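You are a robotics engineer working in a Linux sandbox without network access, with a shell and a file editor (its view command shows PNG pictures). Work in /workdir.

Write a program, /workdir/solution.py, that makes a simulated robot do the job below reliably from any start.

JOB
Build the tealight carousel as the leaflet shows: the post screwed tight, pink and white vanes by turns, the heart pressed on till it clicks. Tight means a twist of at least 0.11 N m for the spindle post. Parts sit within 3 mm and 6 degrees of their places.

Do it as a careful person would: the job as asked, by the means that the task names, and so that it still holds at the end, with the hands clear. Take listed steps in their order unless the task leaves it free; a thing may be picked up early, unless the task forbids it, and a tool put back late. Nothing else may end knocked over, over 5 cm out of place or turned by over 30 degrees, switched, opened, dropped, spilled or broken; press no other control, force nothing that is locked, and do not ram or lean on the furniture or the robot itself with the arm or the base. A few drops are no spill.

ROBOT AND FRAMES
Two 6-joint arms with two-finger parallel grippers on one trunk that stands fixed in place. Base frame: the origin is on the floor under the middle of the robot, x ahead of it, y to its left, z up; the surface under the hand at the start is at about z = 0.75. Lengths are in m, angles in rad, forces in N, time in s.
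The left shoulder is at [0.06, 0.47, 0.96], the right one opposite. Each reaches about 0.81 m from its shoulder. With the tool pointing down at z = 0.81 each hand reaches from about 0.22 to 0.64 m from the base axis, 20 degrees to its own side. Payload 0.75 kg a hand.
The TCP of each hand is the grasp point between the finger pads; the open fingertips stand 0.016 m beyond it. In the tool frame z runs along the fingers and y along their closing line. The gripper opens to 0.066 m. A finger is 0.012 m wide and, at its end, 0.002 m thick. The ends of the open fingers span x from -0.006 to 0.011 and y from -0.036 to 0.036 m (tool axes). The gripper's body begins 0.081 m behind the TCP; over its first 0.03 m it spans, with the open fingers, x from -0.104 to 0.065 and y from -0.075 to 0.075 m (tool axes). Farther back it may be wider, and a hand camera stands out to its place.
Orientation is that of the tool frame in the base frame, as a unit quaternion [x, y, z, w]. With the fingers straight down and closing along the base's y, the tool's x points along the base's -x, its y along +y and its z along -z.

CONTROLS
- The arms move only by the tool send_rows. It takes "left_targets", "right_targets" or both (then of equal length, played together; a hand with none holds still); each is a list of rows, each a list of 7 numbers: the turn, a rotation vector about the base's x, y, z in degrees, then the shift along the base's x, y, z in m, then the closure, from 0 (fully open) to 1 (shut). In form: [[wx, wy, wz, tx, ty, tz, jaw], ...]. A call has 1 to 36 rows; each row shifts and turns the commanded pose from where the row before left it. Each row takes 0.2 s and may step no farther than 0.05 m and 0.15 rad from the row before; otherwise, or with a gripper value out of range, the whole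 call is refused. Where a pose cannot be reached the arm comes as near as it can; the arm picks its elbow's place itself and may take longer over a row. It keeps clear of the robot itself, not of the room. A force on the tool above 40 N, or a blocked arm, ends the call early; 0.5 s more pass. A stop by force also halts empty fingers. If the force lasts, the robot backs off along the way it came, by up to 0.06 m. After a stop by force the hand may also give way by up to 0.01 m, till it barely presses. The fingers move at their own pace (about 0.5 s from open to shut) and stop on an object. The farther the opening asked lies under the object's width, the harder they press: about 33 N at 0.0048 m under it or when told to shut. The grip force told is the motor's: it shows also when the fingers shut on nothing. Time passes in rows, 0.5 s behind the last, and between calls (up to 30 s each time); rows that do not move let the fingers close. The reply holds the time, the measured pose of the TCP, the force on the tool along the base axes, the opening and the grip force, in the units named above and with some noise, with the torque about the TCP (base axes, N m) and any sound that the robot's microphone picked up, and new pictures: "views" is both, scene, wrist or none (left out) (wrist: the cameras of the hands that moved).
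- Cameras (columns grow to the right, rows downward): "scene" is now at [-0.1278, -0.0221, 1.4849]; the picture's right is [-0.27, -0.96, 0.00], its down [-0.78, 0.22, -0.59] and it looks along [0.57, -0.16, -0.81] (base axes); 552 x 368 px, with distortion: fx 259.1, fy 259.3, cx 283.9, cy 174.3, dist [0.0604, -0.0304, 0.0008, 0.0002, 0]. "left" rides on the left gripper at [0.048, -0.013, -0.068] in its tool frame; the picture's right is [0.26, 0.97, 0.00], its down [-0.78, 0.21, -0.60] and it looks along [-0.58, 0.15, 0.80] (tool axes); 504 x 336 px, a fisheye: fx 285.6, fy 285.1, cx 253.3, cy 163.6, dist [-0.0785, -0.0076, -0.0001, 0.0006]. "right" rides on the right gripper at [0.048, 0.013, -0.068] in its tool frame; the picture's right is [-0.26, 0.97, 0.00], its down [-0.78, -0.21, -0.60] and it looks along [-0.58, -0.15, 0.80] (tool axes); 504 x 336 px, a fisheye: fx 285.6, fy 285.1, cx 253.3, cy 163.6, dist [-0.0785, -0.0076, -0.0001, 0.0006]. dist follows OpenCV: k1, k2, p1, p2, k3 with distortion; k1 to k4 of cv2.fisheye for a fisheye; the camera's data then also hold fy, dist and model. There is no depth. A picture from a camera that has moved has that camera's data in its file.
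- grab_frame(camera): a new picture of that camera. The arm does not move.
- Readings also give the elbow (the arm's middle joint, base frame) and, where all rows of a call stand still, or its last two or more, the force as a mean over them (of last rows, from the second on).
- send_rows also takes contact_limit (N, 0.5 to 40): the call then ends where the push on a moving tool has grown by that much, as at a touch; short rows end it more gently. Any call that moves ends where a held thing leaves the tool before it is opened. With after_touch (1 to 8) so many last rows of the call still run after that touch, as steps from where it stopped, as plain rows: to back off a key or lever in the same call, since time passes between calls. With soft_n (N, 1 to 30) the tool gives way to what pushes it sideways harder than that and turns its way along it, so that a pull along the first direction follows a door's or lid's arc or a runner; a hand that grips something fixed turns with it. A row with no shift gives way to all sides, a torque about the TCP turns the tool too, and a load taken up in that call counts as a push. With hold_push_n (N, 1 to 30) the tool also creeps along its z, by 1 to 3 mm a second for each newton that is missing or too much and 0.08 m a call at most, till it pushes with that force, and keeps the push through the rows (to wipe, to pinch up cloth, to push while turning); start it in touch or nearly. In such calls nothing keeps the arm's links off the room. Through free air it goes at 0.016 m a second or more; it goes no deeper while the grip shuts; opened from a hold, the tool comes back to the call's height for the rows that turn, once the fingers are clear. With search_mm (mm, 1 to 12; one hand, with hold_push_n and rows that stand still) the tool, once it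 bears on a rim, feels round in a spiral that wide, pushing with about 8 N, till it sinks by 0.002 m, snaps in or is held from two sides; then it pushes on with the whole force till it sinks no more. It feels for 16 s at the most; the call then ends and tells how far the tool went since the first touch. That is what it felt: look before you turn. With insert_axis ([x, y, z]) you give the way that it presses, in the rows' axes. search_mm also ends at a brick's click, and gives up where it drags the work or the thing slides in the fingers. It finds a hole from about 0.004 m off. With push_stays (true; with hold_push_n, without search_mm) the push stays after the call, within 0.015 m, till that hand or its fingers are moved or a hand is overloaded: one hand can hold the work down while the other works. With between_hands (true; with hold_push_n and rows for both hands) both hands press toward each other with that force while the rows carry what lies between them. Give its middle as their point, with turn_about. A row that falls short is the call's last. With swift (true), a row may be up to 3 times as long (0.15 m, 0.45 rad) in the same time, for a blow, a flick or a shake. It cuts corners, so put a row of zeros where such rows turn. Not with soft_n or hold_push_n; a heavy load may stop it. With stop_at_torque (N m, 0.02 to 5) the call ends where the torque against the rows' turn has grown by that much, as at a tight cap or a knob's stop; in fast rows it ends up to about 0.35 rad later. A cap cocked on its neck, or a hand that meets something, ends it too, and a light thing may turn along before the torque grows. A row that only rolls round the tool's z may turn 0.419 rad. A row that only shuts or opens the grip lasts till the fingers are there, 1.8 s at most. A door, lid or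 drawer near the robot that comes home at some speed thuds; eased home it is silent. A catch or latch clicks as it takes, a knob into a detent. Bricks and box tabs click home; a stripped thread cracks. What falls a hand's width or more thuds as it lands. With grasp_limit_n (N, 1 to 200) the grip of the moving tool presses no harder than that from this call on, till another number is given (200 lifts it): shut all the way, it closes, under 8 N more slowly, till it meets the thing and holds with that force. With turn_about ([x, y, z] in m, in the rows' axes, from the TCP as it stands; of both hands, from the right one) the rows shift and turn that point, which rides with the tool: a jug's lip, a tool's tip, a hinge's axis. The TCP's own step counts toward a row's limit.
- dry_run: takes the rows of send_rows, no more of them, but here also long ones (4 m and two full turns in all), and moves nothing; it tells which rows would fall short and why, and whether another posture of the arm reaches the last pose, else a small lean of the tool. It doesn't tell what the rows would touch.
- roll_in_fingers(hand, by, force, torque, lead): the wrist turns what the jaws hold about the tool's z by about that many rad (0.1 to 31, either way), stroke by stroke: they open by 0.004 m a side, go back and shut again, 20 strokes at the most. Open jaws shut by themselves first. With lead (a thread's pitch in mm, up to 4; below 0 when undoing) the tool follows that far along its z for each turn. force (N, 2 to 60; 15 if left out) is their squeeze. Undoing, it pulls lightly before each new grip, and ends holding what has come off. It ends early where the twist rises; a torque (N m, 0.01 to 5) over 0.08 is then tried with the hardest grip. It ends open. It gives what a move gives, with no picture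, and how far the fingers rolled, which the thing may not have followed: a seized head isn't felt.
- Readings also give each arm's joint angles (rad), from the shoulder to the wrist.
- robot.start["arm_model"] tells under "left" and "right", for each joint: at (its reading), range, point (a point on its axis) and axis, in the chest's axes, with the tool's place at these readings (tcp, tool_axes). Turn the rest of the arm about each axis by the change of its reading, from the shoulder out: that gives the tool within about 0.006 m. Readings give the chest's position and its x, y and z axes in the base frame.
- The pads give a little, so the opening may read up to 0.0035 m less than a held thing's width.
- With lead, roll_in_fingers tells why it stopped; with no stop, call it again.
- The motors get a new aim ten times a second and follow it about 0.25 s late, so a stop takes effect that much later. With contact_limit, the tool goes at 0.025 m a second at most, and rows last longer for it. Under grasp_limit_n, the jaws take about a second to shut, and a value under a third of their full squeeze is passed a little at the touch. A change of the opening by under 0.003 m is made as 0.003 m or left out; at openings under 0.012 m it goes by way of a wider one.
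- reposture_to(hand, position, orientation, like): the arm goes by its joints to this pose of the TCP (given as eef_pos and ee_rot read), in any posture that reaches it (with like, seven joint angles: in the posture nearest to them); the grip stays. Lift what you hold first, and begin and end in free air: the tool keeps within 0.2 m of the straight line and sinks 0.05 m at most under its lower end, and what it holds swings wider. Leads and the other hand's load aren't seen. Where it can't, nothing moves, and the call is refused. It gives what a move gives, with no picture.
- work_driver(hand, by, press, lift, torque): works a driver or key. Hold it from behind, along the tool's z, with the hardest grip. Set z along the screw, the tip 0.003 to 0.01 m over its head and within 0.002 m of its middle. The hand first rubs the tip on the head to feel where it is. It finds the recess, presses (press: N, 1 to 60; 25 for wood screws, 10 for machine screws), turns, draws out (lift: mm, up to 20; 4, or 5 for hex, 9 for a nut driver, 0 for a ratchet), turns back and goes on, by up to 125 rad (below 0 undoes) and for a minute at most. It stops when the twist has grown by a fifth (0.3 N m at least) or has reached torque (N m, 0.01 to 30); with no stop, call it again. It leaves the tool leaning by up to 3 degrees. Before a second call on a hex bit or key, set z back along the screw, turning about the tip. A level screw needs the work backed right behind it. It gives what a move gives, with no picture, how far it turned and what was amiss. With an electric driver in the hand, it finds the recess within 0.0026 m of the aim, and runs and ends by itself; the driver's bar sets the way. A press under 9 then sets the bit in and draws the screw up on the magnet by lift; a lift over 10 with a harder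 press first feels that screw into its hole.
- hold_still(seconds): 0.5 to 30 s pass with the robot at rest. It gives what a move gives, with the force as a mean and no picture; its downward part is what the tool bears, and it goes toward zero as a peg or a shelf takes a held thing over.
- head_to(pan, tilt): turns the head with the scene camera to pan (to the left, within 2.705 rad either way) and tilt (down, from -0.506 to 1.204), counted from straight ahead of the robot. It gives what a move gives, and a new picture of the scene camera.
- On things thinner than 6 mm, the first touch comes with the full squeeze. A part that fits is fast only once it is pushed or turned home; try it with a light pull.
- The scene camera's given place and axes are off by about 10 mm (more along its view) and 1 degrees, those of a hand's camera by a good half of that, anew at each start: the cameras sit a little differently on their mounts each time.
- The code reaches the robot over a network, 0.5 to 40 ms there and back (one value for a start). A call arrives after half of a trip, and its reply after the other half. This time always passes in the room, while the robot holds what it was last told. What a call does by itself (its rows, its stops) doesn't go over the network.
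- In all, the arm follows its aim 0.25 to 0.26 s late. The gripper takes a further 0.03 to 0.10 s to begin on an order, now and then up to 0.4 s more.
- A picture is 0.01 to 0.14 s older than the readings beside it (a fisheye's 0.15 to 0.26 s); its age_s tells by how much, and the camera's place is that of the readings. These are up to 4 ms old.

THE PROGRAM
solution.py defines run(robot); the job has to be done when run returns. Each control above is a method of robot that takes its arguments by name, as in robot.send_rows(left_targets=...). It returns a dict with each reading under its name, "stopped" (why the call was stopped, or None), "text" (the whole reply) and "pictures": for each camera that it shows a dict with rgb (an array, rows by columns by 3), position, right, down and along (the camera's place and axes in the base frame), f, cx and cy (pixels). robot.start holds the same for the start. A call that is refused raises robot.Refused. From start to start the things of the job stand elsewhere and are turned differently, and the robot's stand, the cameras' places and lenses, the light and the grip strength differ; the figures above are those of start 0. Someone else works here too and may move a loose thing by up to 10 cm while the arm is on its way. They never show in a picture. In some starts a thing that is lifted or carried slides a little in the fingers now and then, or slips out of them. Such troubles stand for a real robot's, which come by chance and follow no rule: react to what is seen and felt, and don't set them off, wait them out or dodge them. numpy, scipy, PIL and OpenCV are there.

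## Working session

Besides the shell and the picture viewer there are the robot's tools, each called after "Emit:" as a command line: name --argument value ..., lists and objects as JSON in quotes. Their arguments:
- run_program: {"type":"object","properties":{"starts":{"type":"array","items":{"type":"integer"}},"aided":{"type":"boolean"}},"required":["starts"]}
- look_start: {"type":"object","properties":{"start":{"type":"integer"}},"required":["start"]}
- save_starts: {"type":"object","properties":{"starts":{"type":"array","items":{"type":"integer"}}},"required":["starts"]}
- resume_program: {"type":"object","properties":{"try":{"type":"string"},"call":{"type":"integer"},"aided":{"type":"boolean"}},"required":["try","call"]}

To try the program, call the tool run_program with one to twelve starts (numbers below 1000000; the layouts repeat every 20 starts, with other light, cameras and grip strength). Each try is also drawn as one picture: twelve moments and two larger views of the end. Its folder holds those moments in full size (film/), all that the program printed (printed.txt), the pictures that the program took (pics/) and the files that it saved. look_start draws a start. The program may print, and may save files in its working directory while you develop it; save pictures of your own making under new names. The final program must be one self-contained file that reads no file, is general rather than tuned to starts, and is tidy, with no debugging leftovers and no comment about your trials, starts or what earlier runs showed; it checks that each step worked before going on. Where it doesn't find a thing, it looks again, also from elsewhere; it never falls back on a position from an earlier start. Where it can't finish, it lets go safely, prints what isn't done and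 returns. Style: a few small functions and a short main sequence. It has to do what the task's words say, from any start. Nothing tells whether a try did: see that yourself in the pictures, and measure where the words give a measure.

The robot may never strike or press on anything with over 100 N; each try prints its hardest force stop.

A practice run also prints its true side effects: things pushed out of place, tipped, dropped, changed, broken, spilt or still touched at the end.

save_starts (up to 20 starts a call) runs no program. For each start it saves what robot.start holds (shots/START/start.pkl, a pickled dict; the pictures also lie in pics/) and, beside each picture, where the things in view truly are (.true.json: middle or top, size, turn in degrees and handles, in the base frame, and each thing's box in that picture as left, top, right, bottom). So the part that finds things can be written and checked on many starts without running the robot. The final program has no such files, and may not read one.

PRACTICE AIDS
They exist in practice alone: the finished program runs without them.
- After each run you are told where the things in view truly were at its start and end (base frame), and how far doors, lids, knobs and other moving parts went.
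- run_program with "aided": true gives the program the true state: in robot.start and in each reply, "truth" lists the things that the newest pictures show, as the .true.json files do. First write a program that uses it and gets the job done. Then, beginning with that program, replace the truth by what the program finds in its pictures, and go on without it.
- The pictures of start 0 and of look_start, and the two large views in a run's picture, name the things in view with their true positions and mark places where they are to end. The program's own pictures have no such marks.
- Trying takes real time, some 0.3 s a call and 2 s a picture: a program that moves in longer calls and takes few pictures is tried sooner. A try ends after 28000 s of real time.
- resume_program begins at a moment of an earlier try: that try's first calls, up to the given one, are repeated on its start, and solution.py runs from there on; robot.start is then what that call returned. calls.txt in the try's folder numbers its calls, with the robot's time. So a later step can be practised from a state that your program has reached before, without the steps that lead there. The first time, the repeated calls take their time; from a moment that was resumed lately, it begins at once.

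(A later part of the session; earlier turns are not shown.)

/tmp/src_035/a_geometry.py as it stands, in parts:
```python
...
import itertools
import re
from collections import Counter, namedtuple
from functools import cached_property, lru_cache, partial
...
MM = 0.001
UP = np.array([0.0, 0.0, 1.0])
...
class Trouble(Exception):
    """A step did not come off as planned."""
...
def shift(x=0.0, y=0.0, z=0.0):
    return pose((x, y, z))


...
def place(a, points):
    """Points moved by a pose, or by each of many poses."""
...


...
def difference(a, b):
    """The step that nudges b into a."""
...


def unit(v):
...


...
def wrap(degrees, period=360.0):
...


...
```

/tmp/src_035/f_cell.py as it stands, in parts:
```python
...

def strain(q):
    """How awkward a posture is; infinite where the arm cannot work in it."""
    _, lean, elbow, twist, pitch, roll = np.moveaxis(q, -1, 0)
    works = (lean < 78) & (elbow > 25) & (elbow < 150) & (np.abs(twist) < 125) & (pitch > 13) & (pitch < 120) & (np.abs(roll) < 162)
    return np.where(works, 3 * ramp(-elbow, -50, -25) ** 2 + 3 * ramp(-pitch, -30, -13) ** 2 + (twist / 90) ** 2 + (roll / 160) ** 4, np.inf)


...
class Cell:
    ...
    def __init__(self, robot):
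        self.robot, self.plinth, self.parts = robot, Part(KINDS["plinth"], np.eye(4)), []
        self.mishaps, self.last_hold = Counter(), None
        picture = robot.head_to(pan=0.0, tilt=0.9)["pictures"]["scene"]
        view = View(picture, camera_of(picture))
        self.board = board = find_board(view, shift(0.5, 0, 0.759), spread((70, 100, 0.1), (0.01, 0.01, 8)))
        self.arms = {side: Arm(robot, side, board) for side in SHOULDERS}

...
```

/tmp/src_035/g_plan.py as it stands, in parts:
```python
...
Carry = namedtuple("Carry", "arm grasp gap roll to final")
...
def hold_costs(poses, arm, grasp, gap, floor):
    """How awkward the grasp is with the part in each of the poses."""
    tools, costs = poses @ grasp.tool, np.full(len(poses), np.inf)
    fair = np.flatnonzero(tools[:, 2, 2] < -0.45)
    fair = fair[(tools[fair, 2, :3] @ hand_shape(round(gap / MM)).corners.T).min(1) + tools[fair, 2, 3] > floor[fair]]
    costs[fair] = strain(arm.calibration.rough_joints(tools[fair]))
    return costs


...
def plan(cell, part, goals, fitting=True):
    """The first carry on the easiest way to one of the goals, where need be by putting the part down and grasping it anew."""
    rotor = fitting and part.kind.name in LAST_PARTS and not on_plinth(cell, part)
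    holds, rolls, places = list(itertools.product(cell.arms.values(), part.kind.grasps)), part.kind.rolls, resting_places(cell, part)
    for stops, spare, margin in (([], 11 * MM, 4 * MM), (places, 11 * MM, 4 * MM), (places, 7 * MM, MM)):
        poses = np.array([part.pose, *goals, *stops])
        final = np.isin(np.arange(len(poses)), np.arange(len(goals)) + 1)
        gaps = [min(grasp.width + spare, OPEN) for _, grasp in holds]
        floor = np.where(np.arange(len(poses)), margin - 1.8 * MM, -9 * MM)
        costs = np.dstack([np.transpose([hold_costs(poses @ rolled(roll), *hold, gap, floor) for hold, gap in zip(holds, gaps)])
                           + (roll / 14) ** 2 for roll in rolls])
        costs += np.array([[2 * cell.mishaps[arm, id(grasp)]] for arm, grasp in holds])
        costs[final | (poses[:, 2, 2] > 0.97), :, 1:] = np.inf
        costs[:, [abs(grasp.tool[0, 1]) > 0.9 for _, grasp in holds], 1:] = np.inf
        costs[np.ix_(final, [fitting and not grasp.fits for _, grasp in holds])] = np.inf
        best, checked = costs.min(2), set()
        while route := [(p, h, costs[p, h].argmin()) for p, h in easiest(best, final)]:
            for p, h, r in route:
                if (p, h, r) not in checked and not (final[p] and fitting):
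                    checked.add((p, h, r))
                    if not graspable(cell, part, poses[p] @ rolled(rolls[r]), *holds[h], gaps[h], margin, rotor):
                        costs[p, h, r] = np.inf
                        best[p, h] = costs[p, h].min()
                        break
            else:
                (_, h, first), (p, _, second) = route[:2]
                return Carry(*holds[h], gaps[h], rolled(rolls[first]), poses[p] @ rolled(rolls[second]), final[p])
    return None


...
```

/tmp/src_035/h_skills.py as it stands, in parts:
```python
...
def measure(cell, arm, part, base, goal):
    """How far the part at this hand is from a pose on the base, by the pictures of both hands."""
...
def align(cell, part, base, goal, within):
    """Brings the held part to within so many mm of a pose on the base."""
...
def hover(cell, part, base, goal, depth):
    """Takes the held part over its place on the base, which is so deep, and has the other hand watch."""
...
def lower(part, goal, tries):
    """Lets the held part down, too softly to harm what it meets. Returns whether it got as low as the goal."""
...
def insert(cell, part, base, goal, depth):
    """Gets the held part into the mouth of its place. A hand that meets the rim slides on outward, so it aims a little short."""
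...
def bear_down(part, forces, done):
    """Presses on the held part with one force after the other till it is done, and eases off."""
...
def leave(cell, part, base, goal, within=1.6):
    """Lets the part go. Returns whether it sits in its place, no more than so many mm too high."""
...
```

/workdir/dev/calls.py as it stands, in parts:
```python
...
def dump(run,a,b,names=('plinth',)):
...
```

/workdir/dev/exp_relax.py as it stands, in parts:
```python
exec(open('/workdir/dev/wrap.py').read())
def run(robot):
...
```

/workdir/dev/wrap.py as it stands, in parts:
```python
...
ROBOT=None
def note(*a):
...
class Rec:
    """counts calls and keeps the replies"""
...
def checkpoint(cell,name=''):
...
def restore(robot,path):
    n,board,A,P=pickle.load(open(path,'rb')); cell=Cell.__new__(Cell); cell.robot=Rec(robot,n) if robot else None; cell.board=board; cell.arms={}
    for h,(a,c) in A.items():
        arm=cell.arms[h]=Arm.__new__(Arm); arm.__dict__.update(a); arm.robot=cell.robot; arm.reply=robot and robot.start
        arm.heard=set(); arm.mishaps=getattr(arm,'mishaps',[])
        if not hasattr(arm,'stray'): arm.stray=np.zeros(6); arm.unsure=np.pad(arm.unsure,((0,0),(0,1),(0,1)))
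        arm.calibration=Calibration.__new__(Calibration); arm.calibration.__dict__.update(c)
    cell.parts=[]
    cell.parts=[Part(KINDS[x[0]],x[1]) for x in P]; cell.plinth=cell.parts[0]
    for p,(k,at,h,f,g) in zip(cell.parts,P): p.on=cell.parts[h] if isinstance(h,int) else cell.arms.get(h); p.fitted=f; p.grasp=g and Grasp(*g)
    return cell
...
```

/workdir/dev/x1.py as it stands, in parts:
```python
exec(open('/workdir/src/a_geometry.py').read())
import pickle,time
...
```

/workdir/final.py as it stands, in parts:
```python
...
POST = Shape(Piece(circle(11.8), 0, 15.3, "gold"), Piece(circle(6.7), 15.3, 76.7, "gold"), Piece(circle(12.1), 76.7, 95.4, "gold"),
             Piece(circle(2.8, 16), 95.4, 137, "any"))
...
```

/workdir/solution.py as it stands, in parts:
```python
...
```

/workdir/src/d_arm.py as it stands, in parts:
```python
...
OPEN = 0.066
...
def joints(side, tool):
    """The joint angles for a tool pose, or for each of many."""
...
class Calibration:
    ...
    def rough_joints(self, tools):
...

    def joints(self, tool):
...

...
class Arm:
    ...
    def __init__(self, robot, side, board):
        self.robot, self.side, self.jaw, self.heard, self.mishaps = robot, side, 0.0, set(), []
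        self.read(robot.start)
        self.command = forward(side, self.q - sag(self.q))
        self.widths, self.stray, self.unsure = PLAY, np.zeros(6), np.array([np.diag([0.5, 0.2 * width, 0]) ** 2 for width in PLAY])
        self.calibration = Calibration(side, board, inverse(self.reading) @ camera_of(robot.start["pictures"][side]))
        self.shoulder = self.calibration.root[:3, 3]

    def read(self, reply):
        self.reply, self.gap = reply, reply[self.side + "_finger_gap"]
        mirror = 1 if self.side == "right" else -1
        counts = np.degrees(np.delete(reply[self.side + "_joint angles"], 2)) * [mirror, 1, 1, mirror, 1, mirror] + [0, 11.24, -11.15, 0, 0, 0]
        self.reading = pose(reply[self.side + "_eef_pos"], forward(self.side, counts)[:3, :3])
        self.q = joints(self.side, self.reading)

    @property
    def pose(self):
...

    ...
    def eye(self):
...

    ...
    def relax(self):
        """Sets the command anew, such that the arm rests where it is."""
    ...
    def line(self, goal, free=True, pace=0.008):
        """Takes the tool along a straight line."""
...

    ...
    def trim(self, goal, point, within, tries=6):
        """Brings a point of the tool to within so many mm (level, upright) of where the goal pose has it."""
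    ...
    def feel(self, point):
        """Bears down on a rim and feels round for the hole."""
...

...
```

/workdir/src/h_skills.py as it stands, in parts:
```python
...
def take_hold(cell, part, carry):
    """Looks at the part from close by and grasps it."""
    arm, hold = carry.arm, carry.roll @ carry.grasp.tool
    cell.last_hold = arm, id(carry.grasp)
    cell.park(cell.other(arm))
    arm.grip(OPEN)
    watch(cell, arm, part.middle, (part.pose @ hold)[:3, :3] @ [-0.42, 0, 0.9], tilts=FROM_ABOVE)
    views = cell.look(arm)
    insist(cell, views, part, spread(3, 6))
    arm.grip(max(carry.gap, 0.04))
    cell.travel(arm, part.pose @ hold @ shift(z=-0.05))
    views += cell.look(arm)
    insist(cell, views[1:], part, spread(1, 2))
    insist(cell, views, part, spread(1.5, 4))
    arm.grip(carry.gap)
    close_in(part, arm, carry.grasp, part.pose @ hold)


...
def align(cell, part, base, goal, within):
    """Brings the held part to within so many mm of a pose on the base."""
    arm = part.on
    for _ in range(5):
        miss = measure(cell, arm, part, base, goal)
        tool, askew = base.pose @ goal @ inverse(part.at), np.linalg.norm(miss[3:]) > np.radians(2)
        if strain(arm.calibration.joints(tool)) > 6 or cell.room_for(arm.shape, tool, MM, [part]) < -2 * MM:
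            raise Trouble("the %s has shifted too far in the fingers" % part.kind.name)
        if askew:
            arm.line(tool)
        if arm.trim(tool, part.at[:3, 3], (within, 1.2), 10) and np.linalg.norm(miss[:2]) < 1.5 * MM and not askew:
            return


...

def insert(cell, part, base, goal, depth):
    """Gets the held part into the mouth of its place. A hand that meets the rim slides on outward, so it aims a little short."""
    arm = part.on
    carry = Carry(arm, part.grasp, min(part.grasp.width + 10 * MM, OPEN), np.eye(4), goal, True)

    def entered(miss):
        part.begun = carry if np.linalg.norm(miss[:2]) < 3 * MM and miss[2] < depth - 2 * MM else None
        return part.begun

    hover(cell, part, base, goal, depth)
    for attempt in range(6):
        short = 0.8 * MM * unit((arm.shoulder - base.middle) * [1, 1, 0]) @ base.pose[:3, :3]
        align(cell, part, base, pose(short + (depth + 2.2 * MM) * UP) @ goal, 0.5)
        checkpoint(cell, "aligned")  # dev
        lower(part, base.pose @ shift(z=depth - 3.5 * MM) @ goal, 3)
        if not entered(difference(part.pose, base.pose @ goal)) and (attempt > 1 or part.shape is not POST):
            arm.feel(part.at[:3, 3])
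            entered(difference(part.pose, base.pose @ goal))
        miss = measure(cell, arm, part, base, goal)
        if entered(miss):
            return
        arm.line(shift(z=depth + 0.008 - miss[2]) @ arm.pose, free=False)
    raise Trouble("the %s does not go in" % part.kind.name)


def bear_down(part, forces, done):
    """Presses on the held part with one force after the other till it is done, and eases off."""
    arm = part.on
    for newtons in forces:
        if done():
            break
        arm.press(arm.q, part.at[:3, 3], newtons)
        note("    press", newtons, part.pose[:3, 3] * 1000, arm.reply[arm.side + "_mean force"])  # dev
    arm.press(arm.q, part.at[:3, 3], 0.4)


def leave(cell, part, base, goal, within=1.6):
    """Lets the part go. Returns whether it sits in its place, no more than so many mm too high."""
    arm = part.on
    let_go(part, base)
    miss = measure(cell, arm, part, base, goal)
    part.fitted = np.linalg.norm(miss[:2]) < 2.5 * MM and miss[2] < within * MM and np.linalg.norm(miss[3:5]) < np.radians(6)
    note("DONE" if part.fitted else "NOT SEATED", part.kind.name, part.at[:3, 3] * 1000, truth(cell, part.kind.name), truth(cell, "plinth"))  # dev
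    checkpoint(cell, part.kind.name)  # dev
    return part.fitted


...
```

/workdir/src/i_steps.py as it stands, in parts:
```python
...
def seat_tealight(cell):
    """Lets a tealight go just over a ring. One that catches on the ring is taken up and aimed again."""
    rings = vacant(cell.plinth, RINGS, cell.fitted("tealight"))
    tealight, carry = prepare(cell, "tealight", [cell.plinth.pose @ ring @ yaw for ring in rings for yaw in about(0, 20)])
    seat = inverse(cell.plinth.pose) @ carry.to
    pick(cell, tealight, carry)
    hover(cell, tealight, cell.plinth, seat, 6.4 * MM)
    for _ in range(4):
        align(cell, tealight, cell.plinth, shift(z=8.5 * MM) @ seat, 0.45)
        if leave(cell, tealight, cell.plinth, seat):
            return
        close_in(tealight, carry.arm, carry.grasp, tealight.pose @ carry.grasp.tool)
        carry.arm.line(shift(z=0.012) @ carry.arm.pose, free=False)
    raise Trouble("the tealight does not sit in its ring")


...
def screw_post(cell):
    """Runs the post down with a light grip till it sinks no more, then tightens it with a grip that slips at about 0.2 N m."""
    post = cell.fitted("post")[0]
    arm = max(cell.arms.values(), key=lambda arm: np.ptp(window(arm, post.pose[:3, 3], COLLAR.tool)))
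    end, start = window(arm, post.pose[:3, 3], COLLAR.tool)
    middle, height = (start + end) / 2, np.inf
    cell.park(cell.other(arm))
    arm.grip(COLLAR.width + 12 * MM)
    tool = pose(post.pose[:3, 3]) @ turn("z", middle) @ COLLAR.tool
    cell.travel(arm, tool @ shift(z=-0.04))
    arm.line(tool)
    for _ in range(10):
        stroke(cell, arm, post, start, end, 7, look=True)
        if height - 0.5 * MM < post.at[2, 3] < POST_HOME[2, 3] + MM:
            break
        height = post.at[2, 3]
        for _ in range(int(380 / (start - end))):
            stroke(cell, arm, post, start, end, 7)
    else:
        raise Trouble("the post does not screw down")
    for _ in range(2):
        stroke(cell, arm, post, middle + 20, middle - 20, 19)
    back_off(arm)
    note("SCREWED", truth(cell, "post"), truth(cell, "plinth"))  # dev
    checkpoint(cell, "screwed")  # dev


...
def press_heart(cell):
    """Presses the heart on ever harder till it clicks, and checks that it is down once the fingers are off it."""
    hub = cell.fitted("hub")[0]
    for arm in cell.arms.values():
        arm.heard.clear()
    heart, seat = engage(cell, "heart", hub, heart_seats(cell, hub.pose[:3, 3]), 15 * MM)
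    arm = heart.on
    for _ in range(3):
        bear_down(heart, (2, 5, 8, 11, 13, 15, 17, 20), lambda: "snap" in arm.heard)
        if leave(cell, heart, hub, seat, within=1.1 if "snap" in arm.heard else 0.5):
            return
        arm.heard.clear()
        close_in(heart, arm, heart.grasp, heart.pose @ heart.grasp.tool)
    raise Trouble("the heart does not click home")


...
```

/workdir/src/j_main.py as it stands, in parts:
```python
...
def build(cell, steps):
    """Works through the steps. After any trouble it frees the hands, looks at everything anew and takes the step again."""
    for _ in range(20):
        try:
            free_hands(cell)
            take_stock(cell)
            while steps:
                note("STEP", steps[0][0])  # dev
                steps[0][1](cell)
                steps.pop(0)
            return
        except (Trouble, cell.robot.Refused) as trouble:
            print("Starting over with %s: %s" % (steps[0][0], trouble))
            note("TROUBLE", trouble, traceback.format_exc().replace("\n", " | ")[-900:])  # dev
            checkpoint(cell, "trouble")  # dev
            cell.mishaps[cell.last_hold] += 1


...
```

```bash
cd /workdir && python - <<'EOF'
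p='src/d_arm.py'; s=open(p).read()
s=s.replace('''            self.heard |= set(re.findall(r"\\w+", str(self.reply.get("heard", ""))))
''','').replace('''        self.heard |= set(re.findall(r"\\w+", str(self.reply.get("heard", ""))))
''','')
s=s.replace('''        self.q = joints(self.side, self.reading)
''','''        self.q = joints(self.side, self.reading)
        self.clicked |= "snap" in str(reply.get("heard"))
''')
s=s.replace("self.jaw, self.heard, self.mishaps = robot, side, 0.0, set(), []","self.jaw, self.clicked, self.mishaps = robot, side, 0.0, False, []")
open(p,'w').write(s)
p='src/a_geometry.py'; s=open(p).read()
s=s.replace("import re\n","").replace("from collections import Counter, namedtuple","from collections import namedtuple")
open(p,'w').write(s)
p='dev/wrap.py'; s=open(p).read()
s=s.replace("arm.heard=set();","arm.clicked=False;")
open(p,'w').write(s)

p='src/f_cell.py'; s=open(p).read()
s=s.replace('''def strain(q):
    """How awkward a posture is; infinite where the arm cannot work in it."""
    _, lean, elbow, twist, pitch, roll = np.moveaxis(q, -1, 0)
    works = (lean < 78) & (elbow > 25) & (elbow < 150) & (np.abs(twist) < 125) & (pitch > 13) & (pitch < 120) & (np.abs(roll) < 162)
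''','''def strain(q, slack=0):
    """How awkward a posture is; infinite where it lies more than slack outside the arm's working range."""
    _, _, elbow, twist, pitch, roll = np.moveaxis(q, -1, 0)
    works = np.all((q > WORKING_RANGE[0] - slack) & (q < WORKING_RANGE[1] + slack), -1)
''')
s=s.replace('''def strain(''','''WORKING_RANGE = np.array([[-85, -90, 25, -125, 13, -162], [85, 78, 150, 125, 120, 162]])


def strain(''',1)
s=s.replace('''        self.mishaps, self.last_hold = Counter(), None
''','')
open(p,'w').write(s)

p='src/g_plan.py'; s=open(p).read()
s=s.replace('''    """How awkward the grasp is with the part in each of the poses."""''','''    """How awkward the grasp is with the part in each of the poses. Postures like those of earlier mishaps cost more."""''')
s=s.replace('''    costs[fair] = strain(arm.calibration.rough_joints(tools[fair]))
''','''    q = arm.calibration.rough_joints(tools[fair])
    costs[fair] = strain(q) + sum(3 * np.exp(-((q - mishap) ** 2).sum(-1) / 1500) for mishap in arm.mishaps)
''')
s=s.replace('''        costs += np.array([[2 * cell.mishaps[arm, id(grasp)]] for arm, grasp in holds])
''','''        costs[final] *= 1 + fitting
''')
open(p,'w').write(s)

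p='src/h_skills.py'; s=open(p).read()
s=s.replace('''    cell.last_hold = arm, id(carry.grasp)
''','')
s=s.replace('''        if strain(arm.calibration.joints(tool)) > 6 or cell''','''        if np.isinf(strain(arm.calibration.joints(tool), 8)) or cell''')
s=s.replace('''        if arm.trim(tool, part.at[:3, 3], (within, 1.2), 10) and np.linalg.norm(miss[:2]) < 1.5 * MM and not askew:
            return
''','''        if not arm.trim(tool, part.at[:3, 3], (within, 1.2), 10):
            arm.relax()
        elif np.linalg.norm(miss[:2]) < 1.5 * MM and not askew:
            return
''')
old=s[s.index('def insert('):s.index('def bear_down(')]
bd=s[s.index('def bear_down('):s.index('def leave(')]
new='''def insert(cell, part, base, goal, depth):
    """Gets the held part into the mouth of its place. A hand that meets the rim slides on outward, so it aims a little short."""
    arm = part.on
    carry = Carry(arm, part.grasp, min(part.grasp.width + 10 * MM, OPEN), np.eye(4), goal, True)

    def entered():
        miss = difference(part.pose, base.pose @ goal)
        part.begun = carry if np.linalg.norm(miss[:2]) < 3 * MM and miss[2] < depth - 2 * MM else None
        return part.begun

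    hover(cell, part, base, goal, depth)
    for attempt in range(6):
        short = 0.8 * MM * unit((arm.shoulder - base.middle) * [1, 1, 0]) @ base.pose[:3, :3]
        align(cell, part, base, pose(short + (depth + 2.2 * MM) * UP) @ goal, 0.5)
        checkpoint(cell, "aligned")  # dev
        lower(part, base.pose @ shift(z=depth - 3.5 * MM) @ goal, 3)
        if not entered() and (attempt > 1 or part.shape is not POST):
            bear_down(part, (2, 4), entered)
            if not entered():
                arm.feel(part.at[:3, 3])
                entered()
        miss = measure(cell, arm, part, base, goal)
        if entered():
            return
        arm.line(shift(z=depth + 0.008 - miss[2]) @ arm.pose, free=False)
    raise Trouble("the %s does not go in" % part.kind.name)


'''
s=s.replace(old+bd,bd+new)
open(p,'w').write(s)

p='src/i_steps.py'; s=open(p).read()
s=s.replace('''    for _ in range(4):
        align(cell, tealight, cell.plinth, shift(z=8.5 * MM) @ seat, 0.45)
        if leave(cell, tealight, cell.plinth, seat):
            return
''','''    above = shift(z=8.5 * MM) @ seat
    for _ in range(5):
        align(cell, tealight, cell.plinth, above, 0.45)
        if leave(cell, tealight, cell.plinth, seat):
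            return
        above = shift(*5.5 * MM * tealight.at[:2, 2]) @ above
''')
s=s.replace("One that catches on the ring is taken up and aimed again.","One that catches on the ring is taken up and aimed more to its low side.")
s=s.replace('''    for arm in cell.arms.values():
        arm.heard.clear()
    heart, seat''','''    for arm in cell.arms.values():
        arm.clicked = False
    heart, seat''')
s=s.replace('lambda: "snap" in arm.heard','lambda: arm.clicked').replace('1.1 if "snap" in arm.heard else 0.5','1.1 if arm.clicked else 0.5').replace("        arm.heard.clear()\n","        arm.clicked = False\n")
s=s.replace("middle - 20, 19)","middle - 20, 20)")
open(p,'w').write(s)

p='src/j_main.py'; s=open(p).read()
s=s.replace('''            cell.mishaps[cell.last_hold] += 1
''','''            for arm in cell.arms.values():
                arm.mishaps.append(arm.q)
''')
open(p,'w').write(s)
EOF
python dev/build.py; cat dev/t38.py
```

```text
undefined []
unused []
1611 lines; longest 157
"""offline: whole plan incl. make_room on the detected layouts"""
exec(open('/workdir/dev/t27.py').read().split("def do(")[0])
OUT=[]
def note(*a): pass
def pick(cell,part,carry):
    st=max(strain(carry.arm.calibration.rough_joints(np.array([part.pose@carry.roll@carry.grasp.tool,carry.to@carry.grasp.tool]))))
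    OUT.append(carry.arm.side[0].upper()+'t'*int(carry.gap<carry.grasp.width+.008 and carry.gap<OPEN)+'!'*int(st>2))
def lay_down(cell,p,at):
    at=max([at@rolled(-r) for r in p.kind.rolls],key=lambda a:max(a[2,:3]@r[2,:3] for r in p.kind.rests))
    if 'vane' in p.kind.name and abs(heading(at[2,[2,1]])+100)<3: at=grounded(p.shape,pose(at[:3,3])@turn('z',heading(at[:3,0]))@lying(-74,-6))
    OUT.append('>'+('%d'%heading(at[2,[2,1]]) if 'vane' in p.kind.name else '')); p.put(at)
_ca=free_up
def free_up(cell,p):
    OUT.append('[%s@%d,%d:'%(p.kind.name[0],*p.middle[:2]*1000)); r=_ca(cell,p); OUT.append(']'); return r
def note(*a):
    if a[0]=='clear away': OUT.append(a[1][:2])
def do(cell,name,goals,final=None):
    OUT.append(' '+name[0])
    try: p,c=prepare(cell,name,goals); pick(cell,p,c); p.put(final if final is not None else c.to)
    except Trouble: OUT.append('FAIL'); p=cell.loose(name)[0]; p.put(goals[0])
    p.fitted=True
for n in map(int,sys.argv[1:]):
    cell=fake(n); t0=time.time(); OUT.clear(); cell.mishaps=Counter()
    cell.plinth=Part(KINDS['plinth'],np.eye(4)); cell.parts=[cell.plinth]+cell.parts
    for k in range(4): do(cell,'tealight',[r@y for r in vacant(cell.plinth,RINGS,cell.fitted('tealight')) for y in about(0,20)])
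    OUT.append(' '); make_room(cell); do(cell,'post',[POST_SET@y for y in about(0,15)],POST_HOME)
    H=POST_HOME@HUB_HOME; do(cell,'hub',[H@y for y in about(30,60)],H)
    for k,name in zip((0,2,4,1,3,5),sorted(VANE_NAMES*3)): do(cell,name,vane_seats(cell,H[:3,3]),H@SOCKETS[k])
    do(cell,'heart',heart_seats(cell,H[:3,3]))
    print(n,''.join(OUT),'%.0fs'%(time.time()-t0),flush=True)
```

```bash
cd /workdir && sed -i 's/; cell.mishaps=Counter()//' dev/t38.py && grep -n "def fake" -A12 dev/t27.py | head -30
```

```text
3:def fake(n):
4-    fn=f'/workdir/d4/cell{n}.pkl'
5-    if not os.path.exists(fn):
6-        cell=replay(survey_path(n))[0]; pickle.dump({h:(a.calibration.state,a.calibration.root,a.calibration.mount,a.reply) for h,a in cell.arms.items()},open(fn,'wb'))
7-    D=pickle.load(open(fn,'rb')); cell=Cell.__new__(Cell); cell.arms={}
8-    for h in SHOULDERS:
9-        a=Arm.__new__(Arm); a.side=h; a.read(D[h][3]); a.calibration=Calibration(h,np.eye(4),D[h][2]); a.calibration.state,a.calibration.root=D[h][:2]; a.shoulder=a.calibration.root[:3,3]; cell.arms[h]=a
10-    cell.parts=[Part(KINDS[k],a) for k,a in pickle.load(open(f'/workdir/d4/parts{n}.pkl','rb'))]
11-    return cell
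12-def do(cell,p,goals):
13-    s=''
14-    for k in range(5):
15-        try: c=plan(cell,p,goals)
```

```bash
cd /workdir && sed -i 's/a=Arm.__new__(Arm); a.side=h;/a=Arm.__new__(Arm); a.side=h; a.clicked=False; a.mishaps=[];/' dev/t27.py && export OMP_NUM_THREADS=1 && (timeout 560 python dev/t38.py 0 1 2 3 4 5 6 7 8 9 > /tmp/p1.txt 2>&1 & timeout 560 python dev/t38.py 10 11 12 13 14 15 16 17 18 19 > /tmp/p2.txt 2>&1; wait); cat /tmp/p1.txt /tmp/p2.txt
```

```text
0  tR tR tR tR  pL hR pR>-74R>-38R pL>-38R pR>-38R wR>-38R wL!>-38L wL>-38L hR>R 8s
1  tL tR tL tR [p@0,-176:piR>-74] pL hR pR pL>-38L pR>-74L>-38L wL>-38L wR>-38L wL>-38L hR>L>L 8s
2  tL tR tL tL [p@-41,-141:piR>-74] pL hR pL>-38L pR>-38R pR>-38R wL>-74L>-38L wL>-38L wR hR 7s
3  tL tR tR tL  pL hR pR>-74R>-38R pL>-38L pR>-38R wL>-38L wL>-38L wR>-38R hR>R 6s
4  tL tL tL tL  pL hR pR>-38R pL pR>-38L wL>-38L wL>-38L wR>-38L hL 5s
5  tL tL tL tL [w@-53,145:whL>-74] pL hR pR>-38L pL pR>-38R wL>-38L wR>-38R wL>-38L hR! 6s
6  tL tL tL tR [h@134,75:][p@-19,-139:piR>-74] pL hR pL>-38L pR>-38R pR>-38R wR>-38L wL>-38L wL hLt>L 8s
7  tL tR tL tR  pL hR pL>-38L pR pRt>-38R wL>-74L>-38L wR>-38R wL hR 7s
8  tR tR tR tR [h@22,-122:heR>][w@41,-241:piR>-38][w@41,-241:whR>-74] pL hR pL>-38L pR>-38R pR>-38R wR>-38R wL>-38L wL>-38R hR>R 11s
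9  tL tL tL tL  pL hR>L pL>-38L pR pRt>-38L wL>-38L wL>-38L wR>-38L hR>L 7s
10  tL tL tL tL  pL hR pL>-38L pRt>-38R pR>-38R wLt>-38L wL>-38L wR>-38R hR>L 8s
11  tR tR tR tR  pL hR pL>-38L pR>-38R pR>-38R wL>-38L wR wL>-74L>-38L hR 7s
12  tR tL tR tR  pL hR pL>-38R pRt>-38R>-38R pR wR>-38R wL>-38L wL>-38L hR 10s
13  tR tR tR tL [w@-47,144:whRt!>-74] pL hR pR>-38R pR>-38R pL>-38L wR>-38R wL>-38L wR>-38R hR 8s
14  tL tR tR tL [w@24,153:] pL hR pR>-74R>-38R pR>-38R pL>-38L wL>-74L>-38L wL>-38L wR>-38R hR 11s
15  tL tR tL tL  pL hR pR>-38R pL pRt>-38R wL>-38L wL>-38L wR>-38L hR>L 6s
16  tL tL tL tL [h@113,35:heLt>] pL hR pL>-38L pR>-38L pRt>-38L wL>-38L wL>-38L wR>-38L hL>L 9s
17  tL tL tL tL [h@124,28:poL>][h@124,28:heL>] pL hR pL>-38L pR>-38L pRt>-38L wL>-38L wL>-38L wR! hR>L 8s
18  tR tL tL tR [h@25,-111:heR>] pL hR pL pR pRt>-38R wL>-38L wR>-38R wL hR>R 5s
19  tL tL tL tR  pL hR pL>-38L pR!>-74R>-38R pRt>-38R wL>-38L wL>-74L>-38L wR>-38R hR 11s
```

```bash
cd /workdir && cat > dev/driver.py <<'EOF'
exec(open('/workdir/dev/wrap.py').read())
_run = run
PEND = {}
def inject(n):
    """emulated slips: the fingers open in mid carry"""
    global pick
    rng = np.random.default_rng(n); _pick = pick; _send = Arm.send
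    def pick(cell, part, carry):
        PEND.clear()
        if rng.random() < DROP.get(part.kind.name.split()[-1], 0):
            PEND.update(part=part, phase=rng.choice([1, 2, 3], p=[0.3, 0.5, 0.2]), count=0)
        _pick(cell, part, carry)
    def send(self, commands, **options):
        if PEND and PEND['part'].on is self and len(commands) > 3 and not options:
            PEND['count'] += 1
            if PEND['count'] == PEND['phase']:
                part, phase = PEND['part'], PEND['phase']; PEND.clear()
                k = max(1, int(len(commands) * rng.uniform(0.3, 1)))
                _send(self, commands[:k]); jaw = self.jaw
                at = part.middle * 1000
                self.jaw = max(0, 1 - (self.gap + 0.01) / OPEN); _send(self, [self.command] * 4)
                self.jaw = jaw; _send(self, [self.command] * 4)
                self.relax()
                note('DROPPED', part.kind.name, 'phase', phase, at, 'gap', self.gap)
                raise Trouble('it slipped out')
        return _send(self, commands, **options)
    Arm.send = send
_find_parts = find_parts
def find_parts(views, known):
    found = _find_parts(views, known)
    pickle.dump(([(v.key, v.pose, [(round(s.gapmm), a) for s, a in v.screens if hasattr(s, 'gapmm')]) for v in views],
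                 [(p.kind.name, p.pose, p.fitted) for p in known], [(p.kind.name, p.pose) for p in found], ROBOT.last.get('truth')), open('stock_%d.pkl' % ROBOT.n, 'wb'))
    return found
_take_stock = take_stock
MISSING = [0]
class Enough(Exception): pass
def take_stock(cell):
    _take_stock(cell)
    if len(cell.parts) < 14:
        note('MISSING', [k.name for k in KINDS.values() if sum(p.kind is k for p in cell.parts) < k.count])
        MISSING[0] += 1
        if DROP and MISSING[0] > 1: raise Enough
def run(robot):
    n = int(os.getcwd().split('start')[-1])
    if n in SHORT:
        STEPS[:] = STEPS[4:8] + STEPS[-1:]
    if DROP: inject(n)
    try: _run(Rec(robot))
    except Enough: print('gave up')
    note('END', [(t['name'], np.round(t['centre'], 4).tolist(), t['yaw'], t['tilt']) for t in ROBOT.last.get('truth', [])])
EOF
(echo "SHORT=(); DROP=dict(tealight=0.12, post=0.25, hub=0.25, vane=0.2, heart=0.4)"; cat dev/driver.py) > solution.py; rm -rf /tmp/src_038; cp -r src /tmp/src_038
```

```text
(no output)
```

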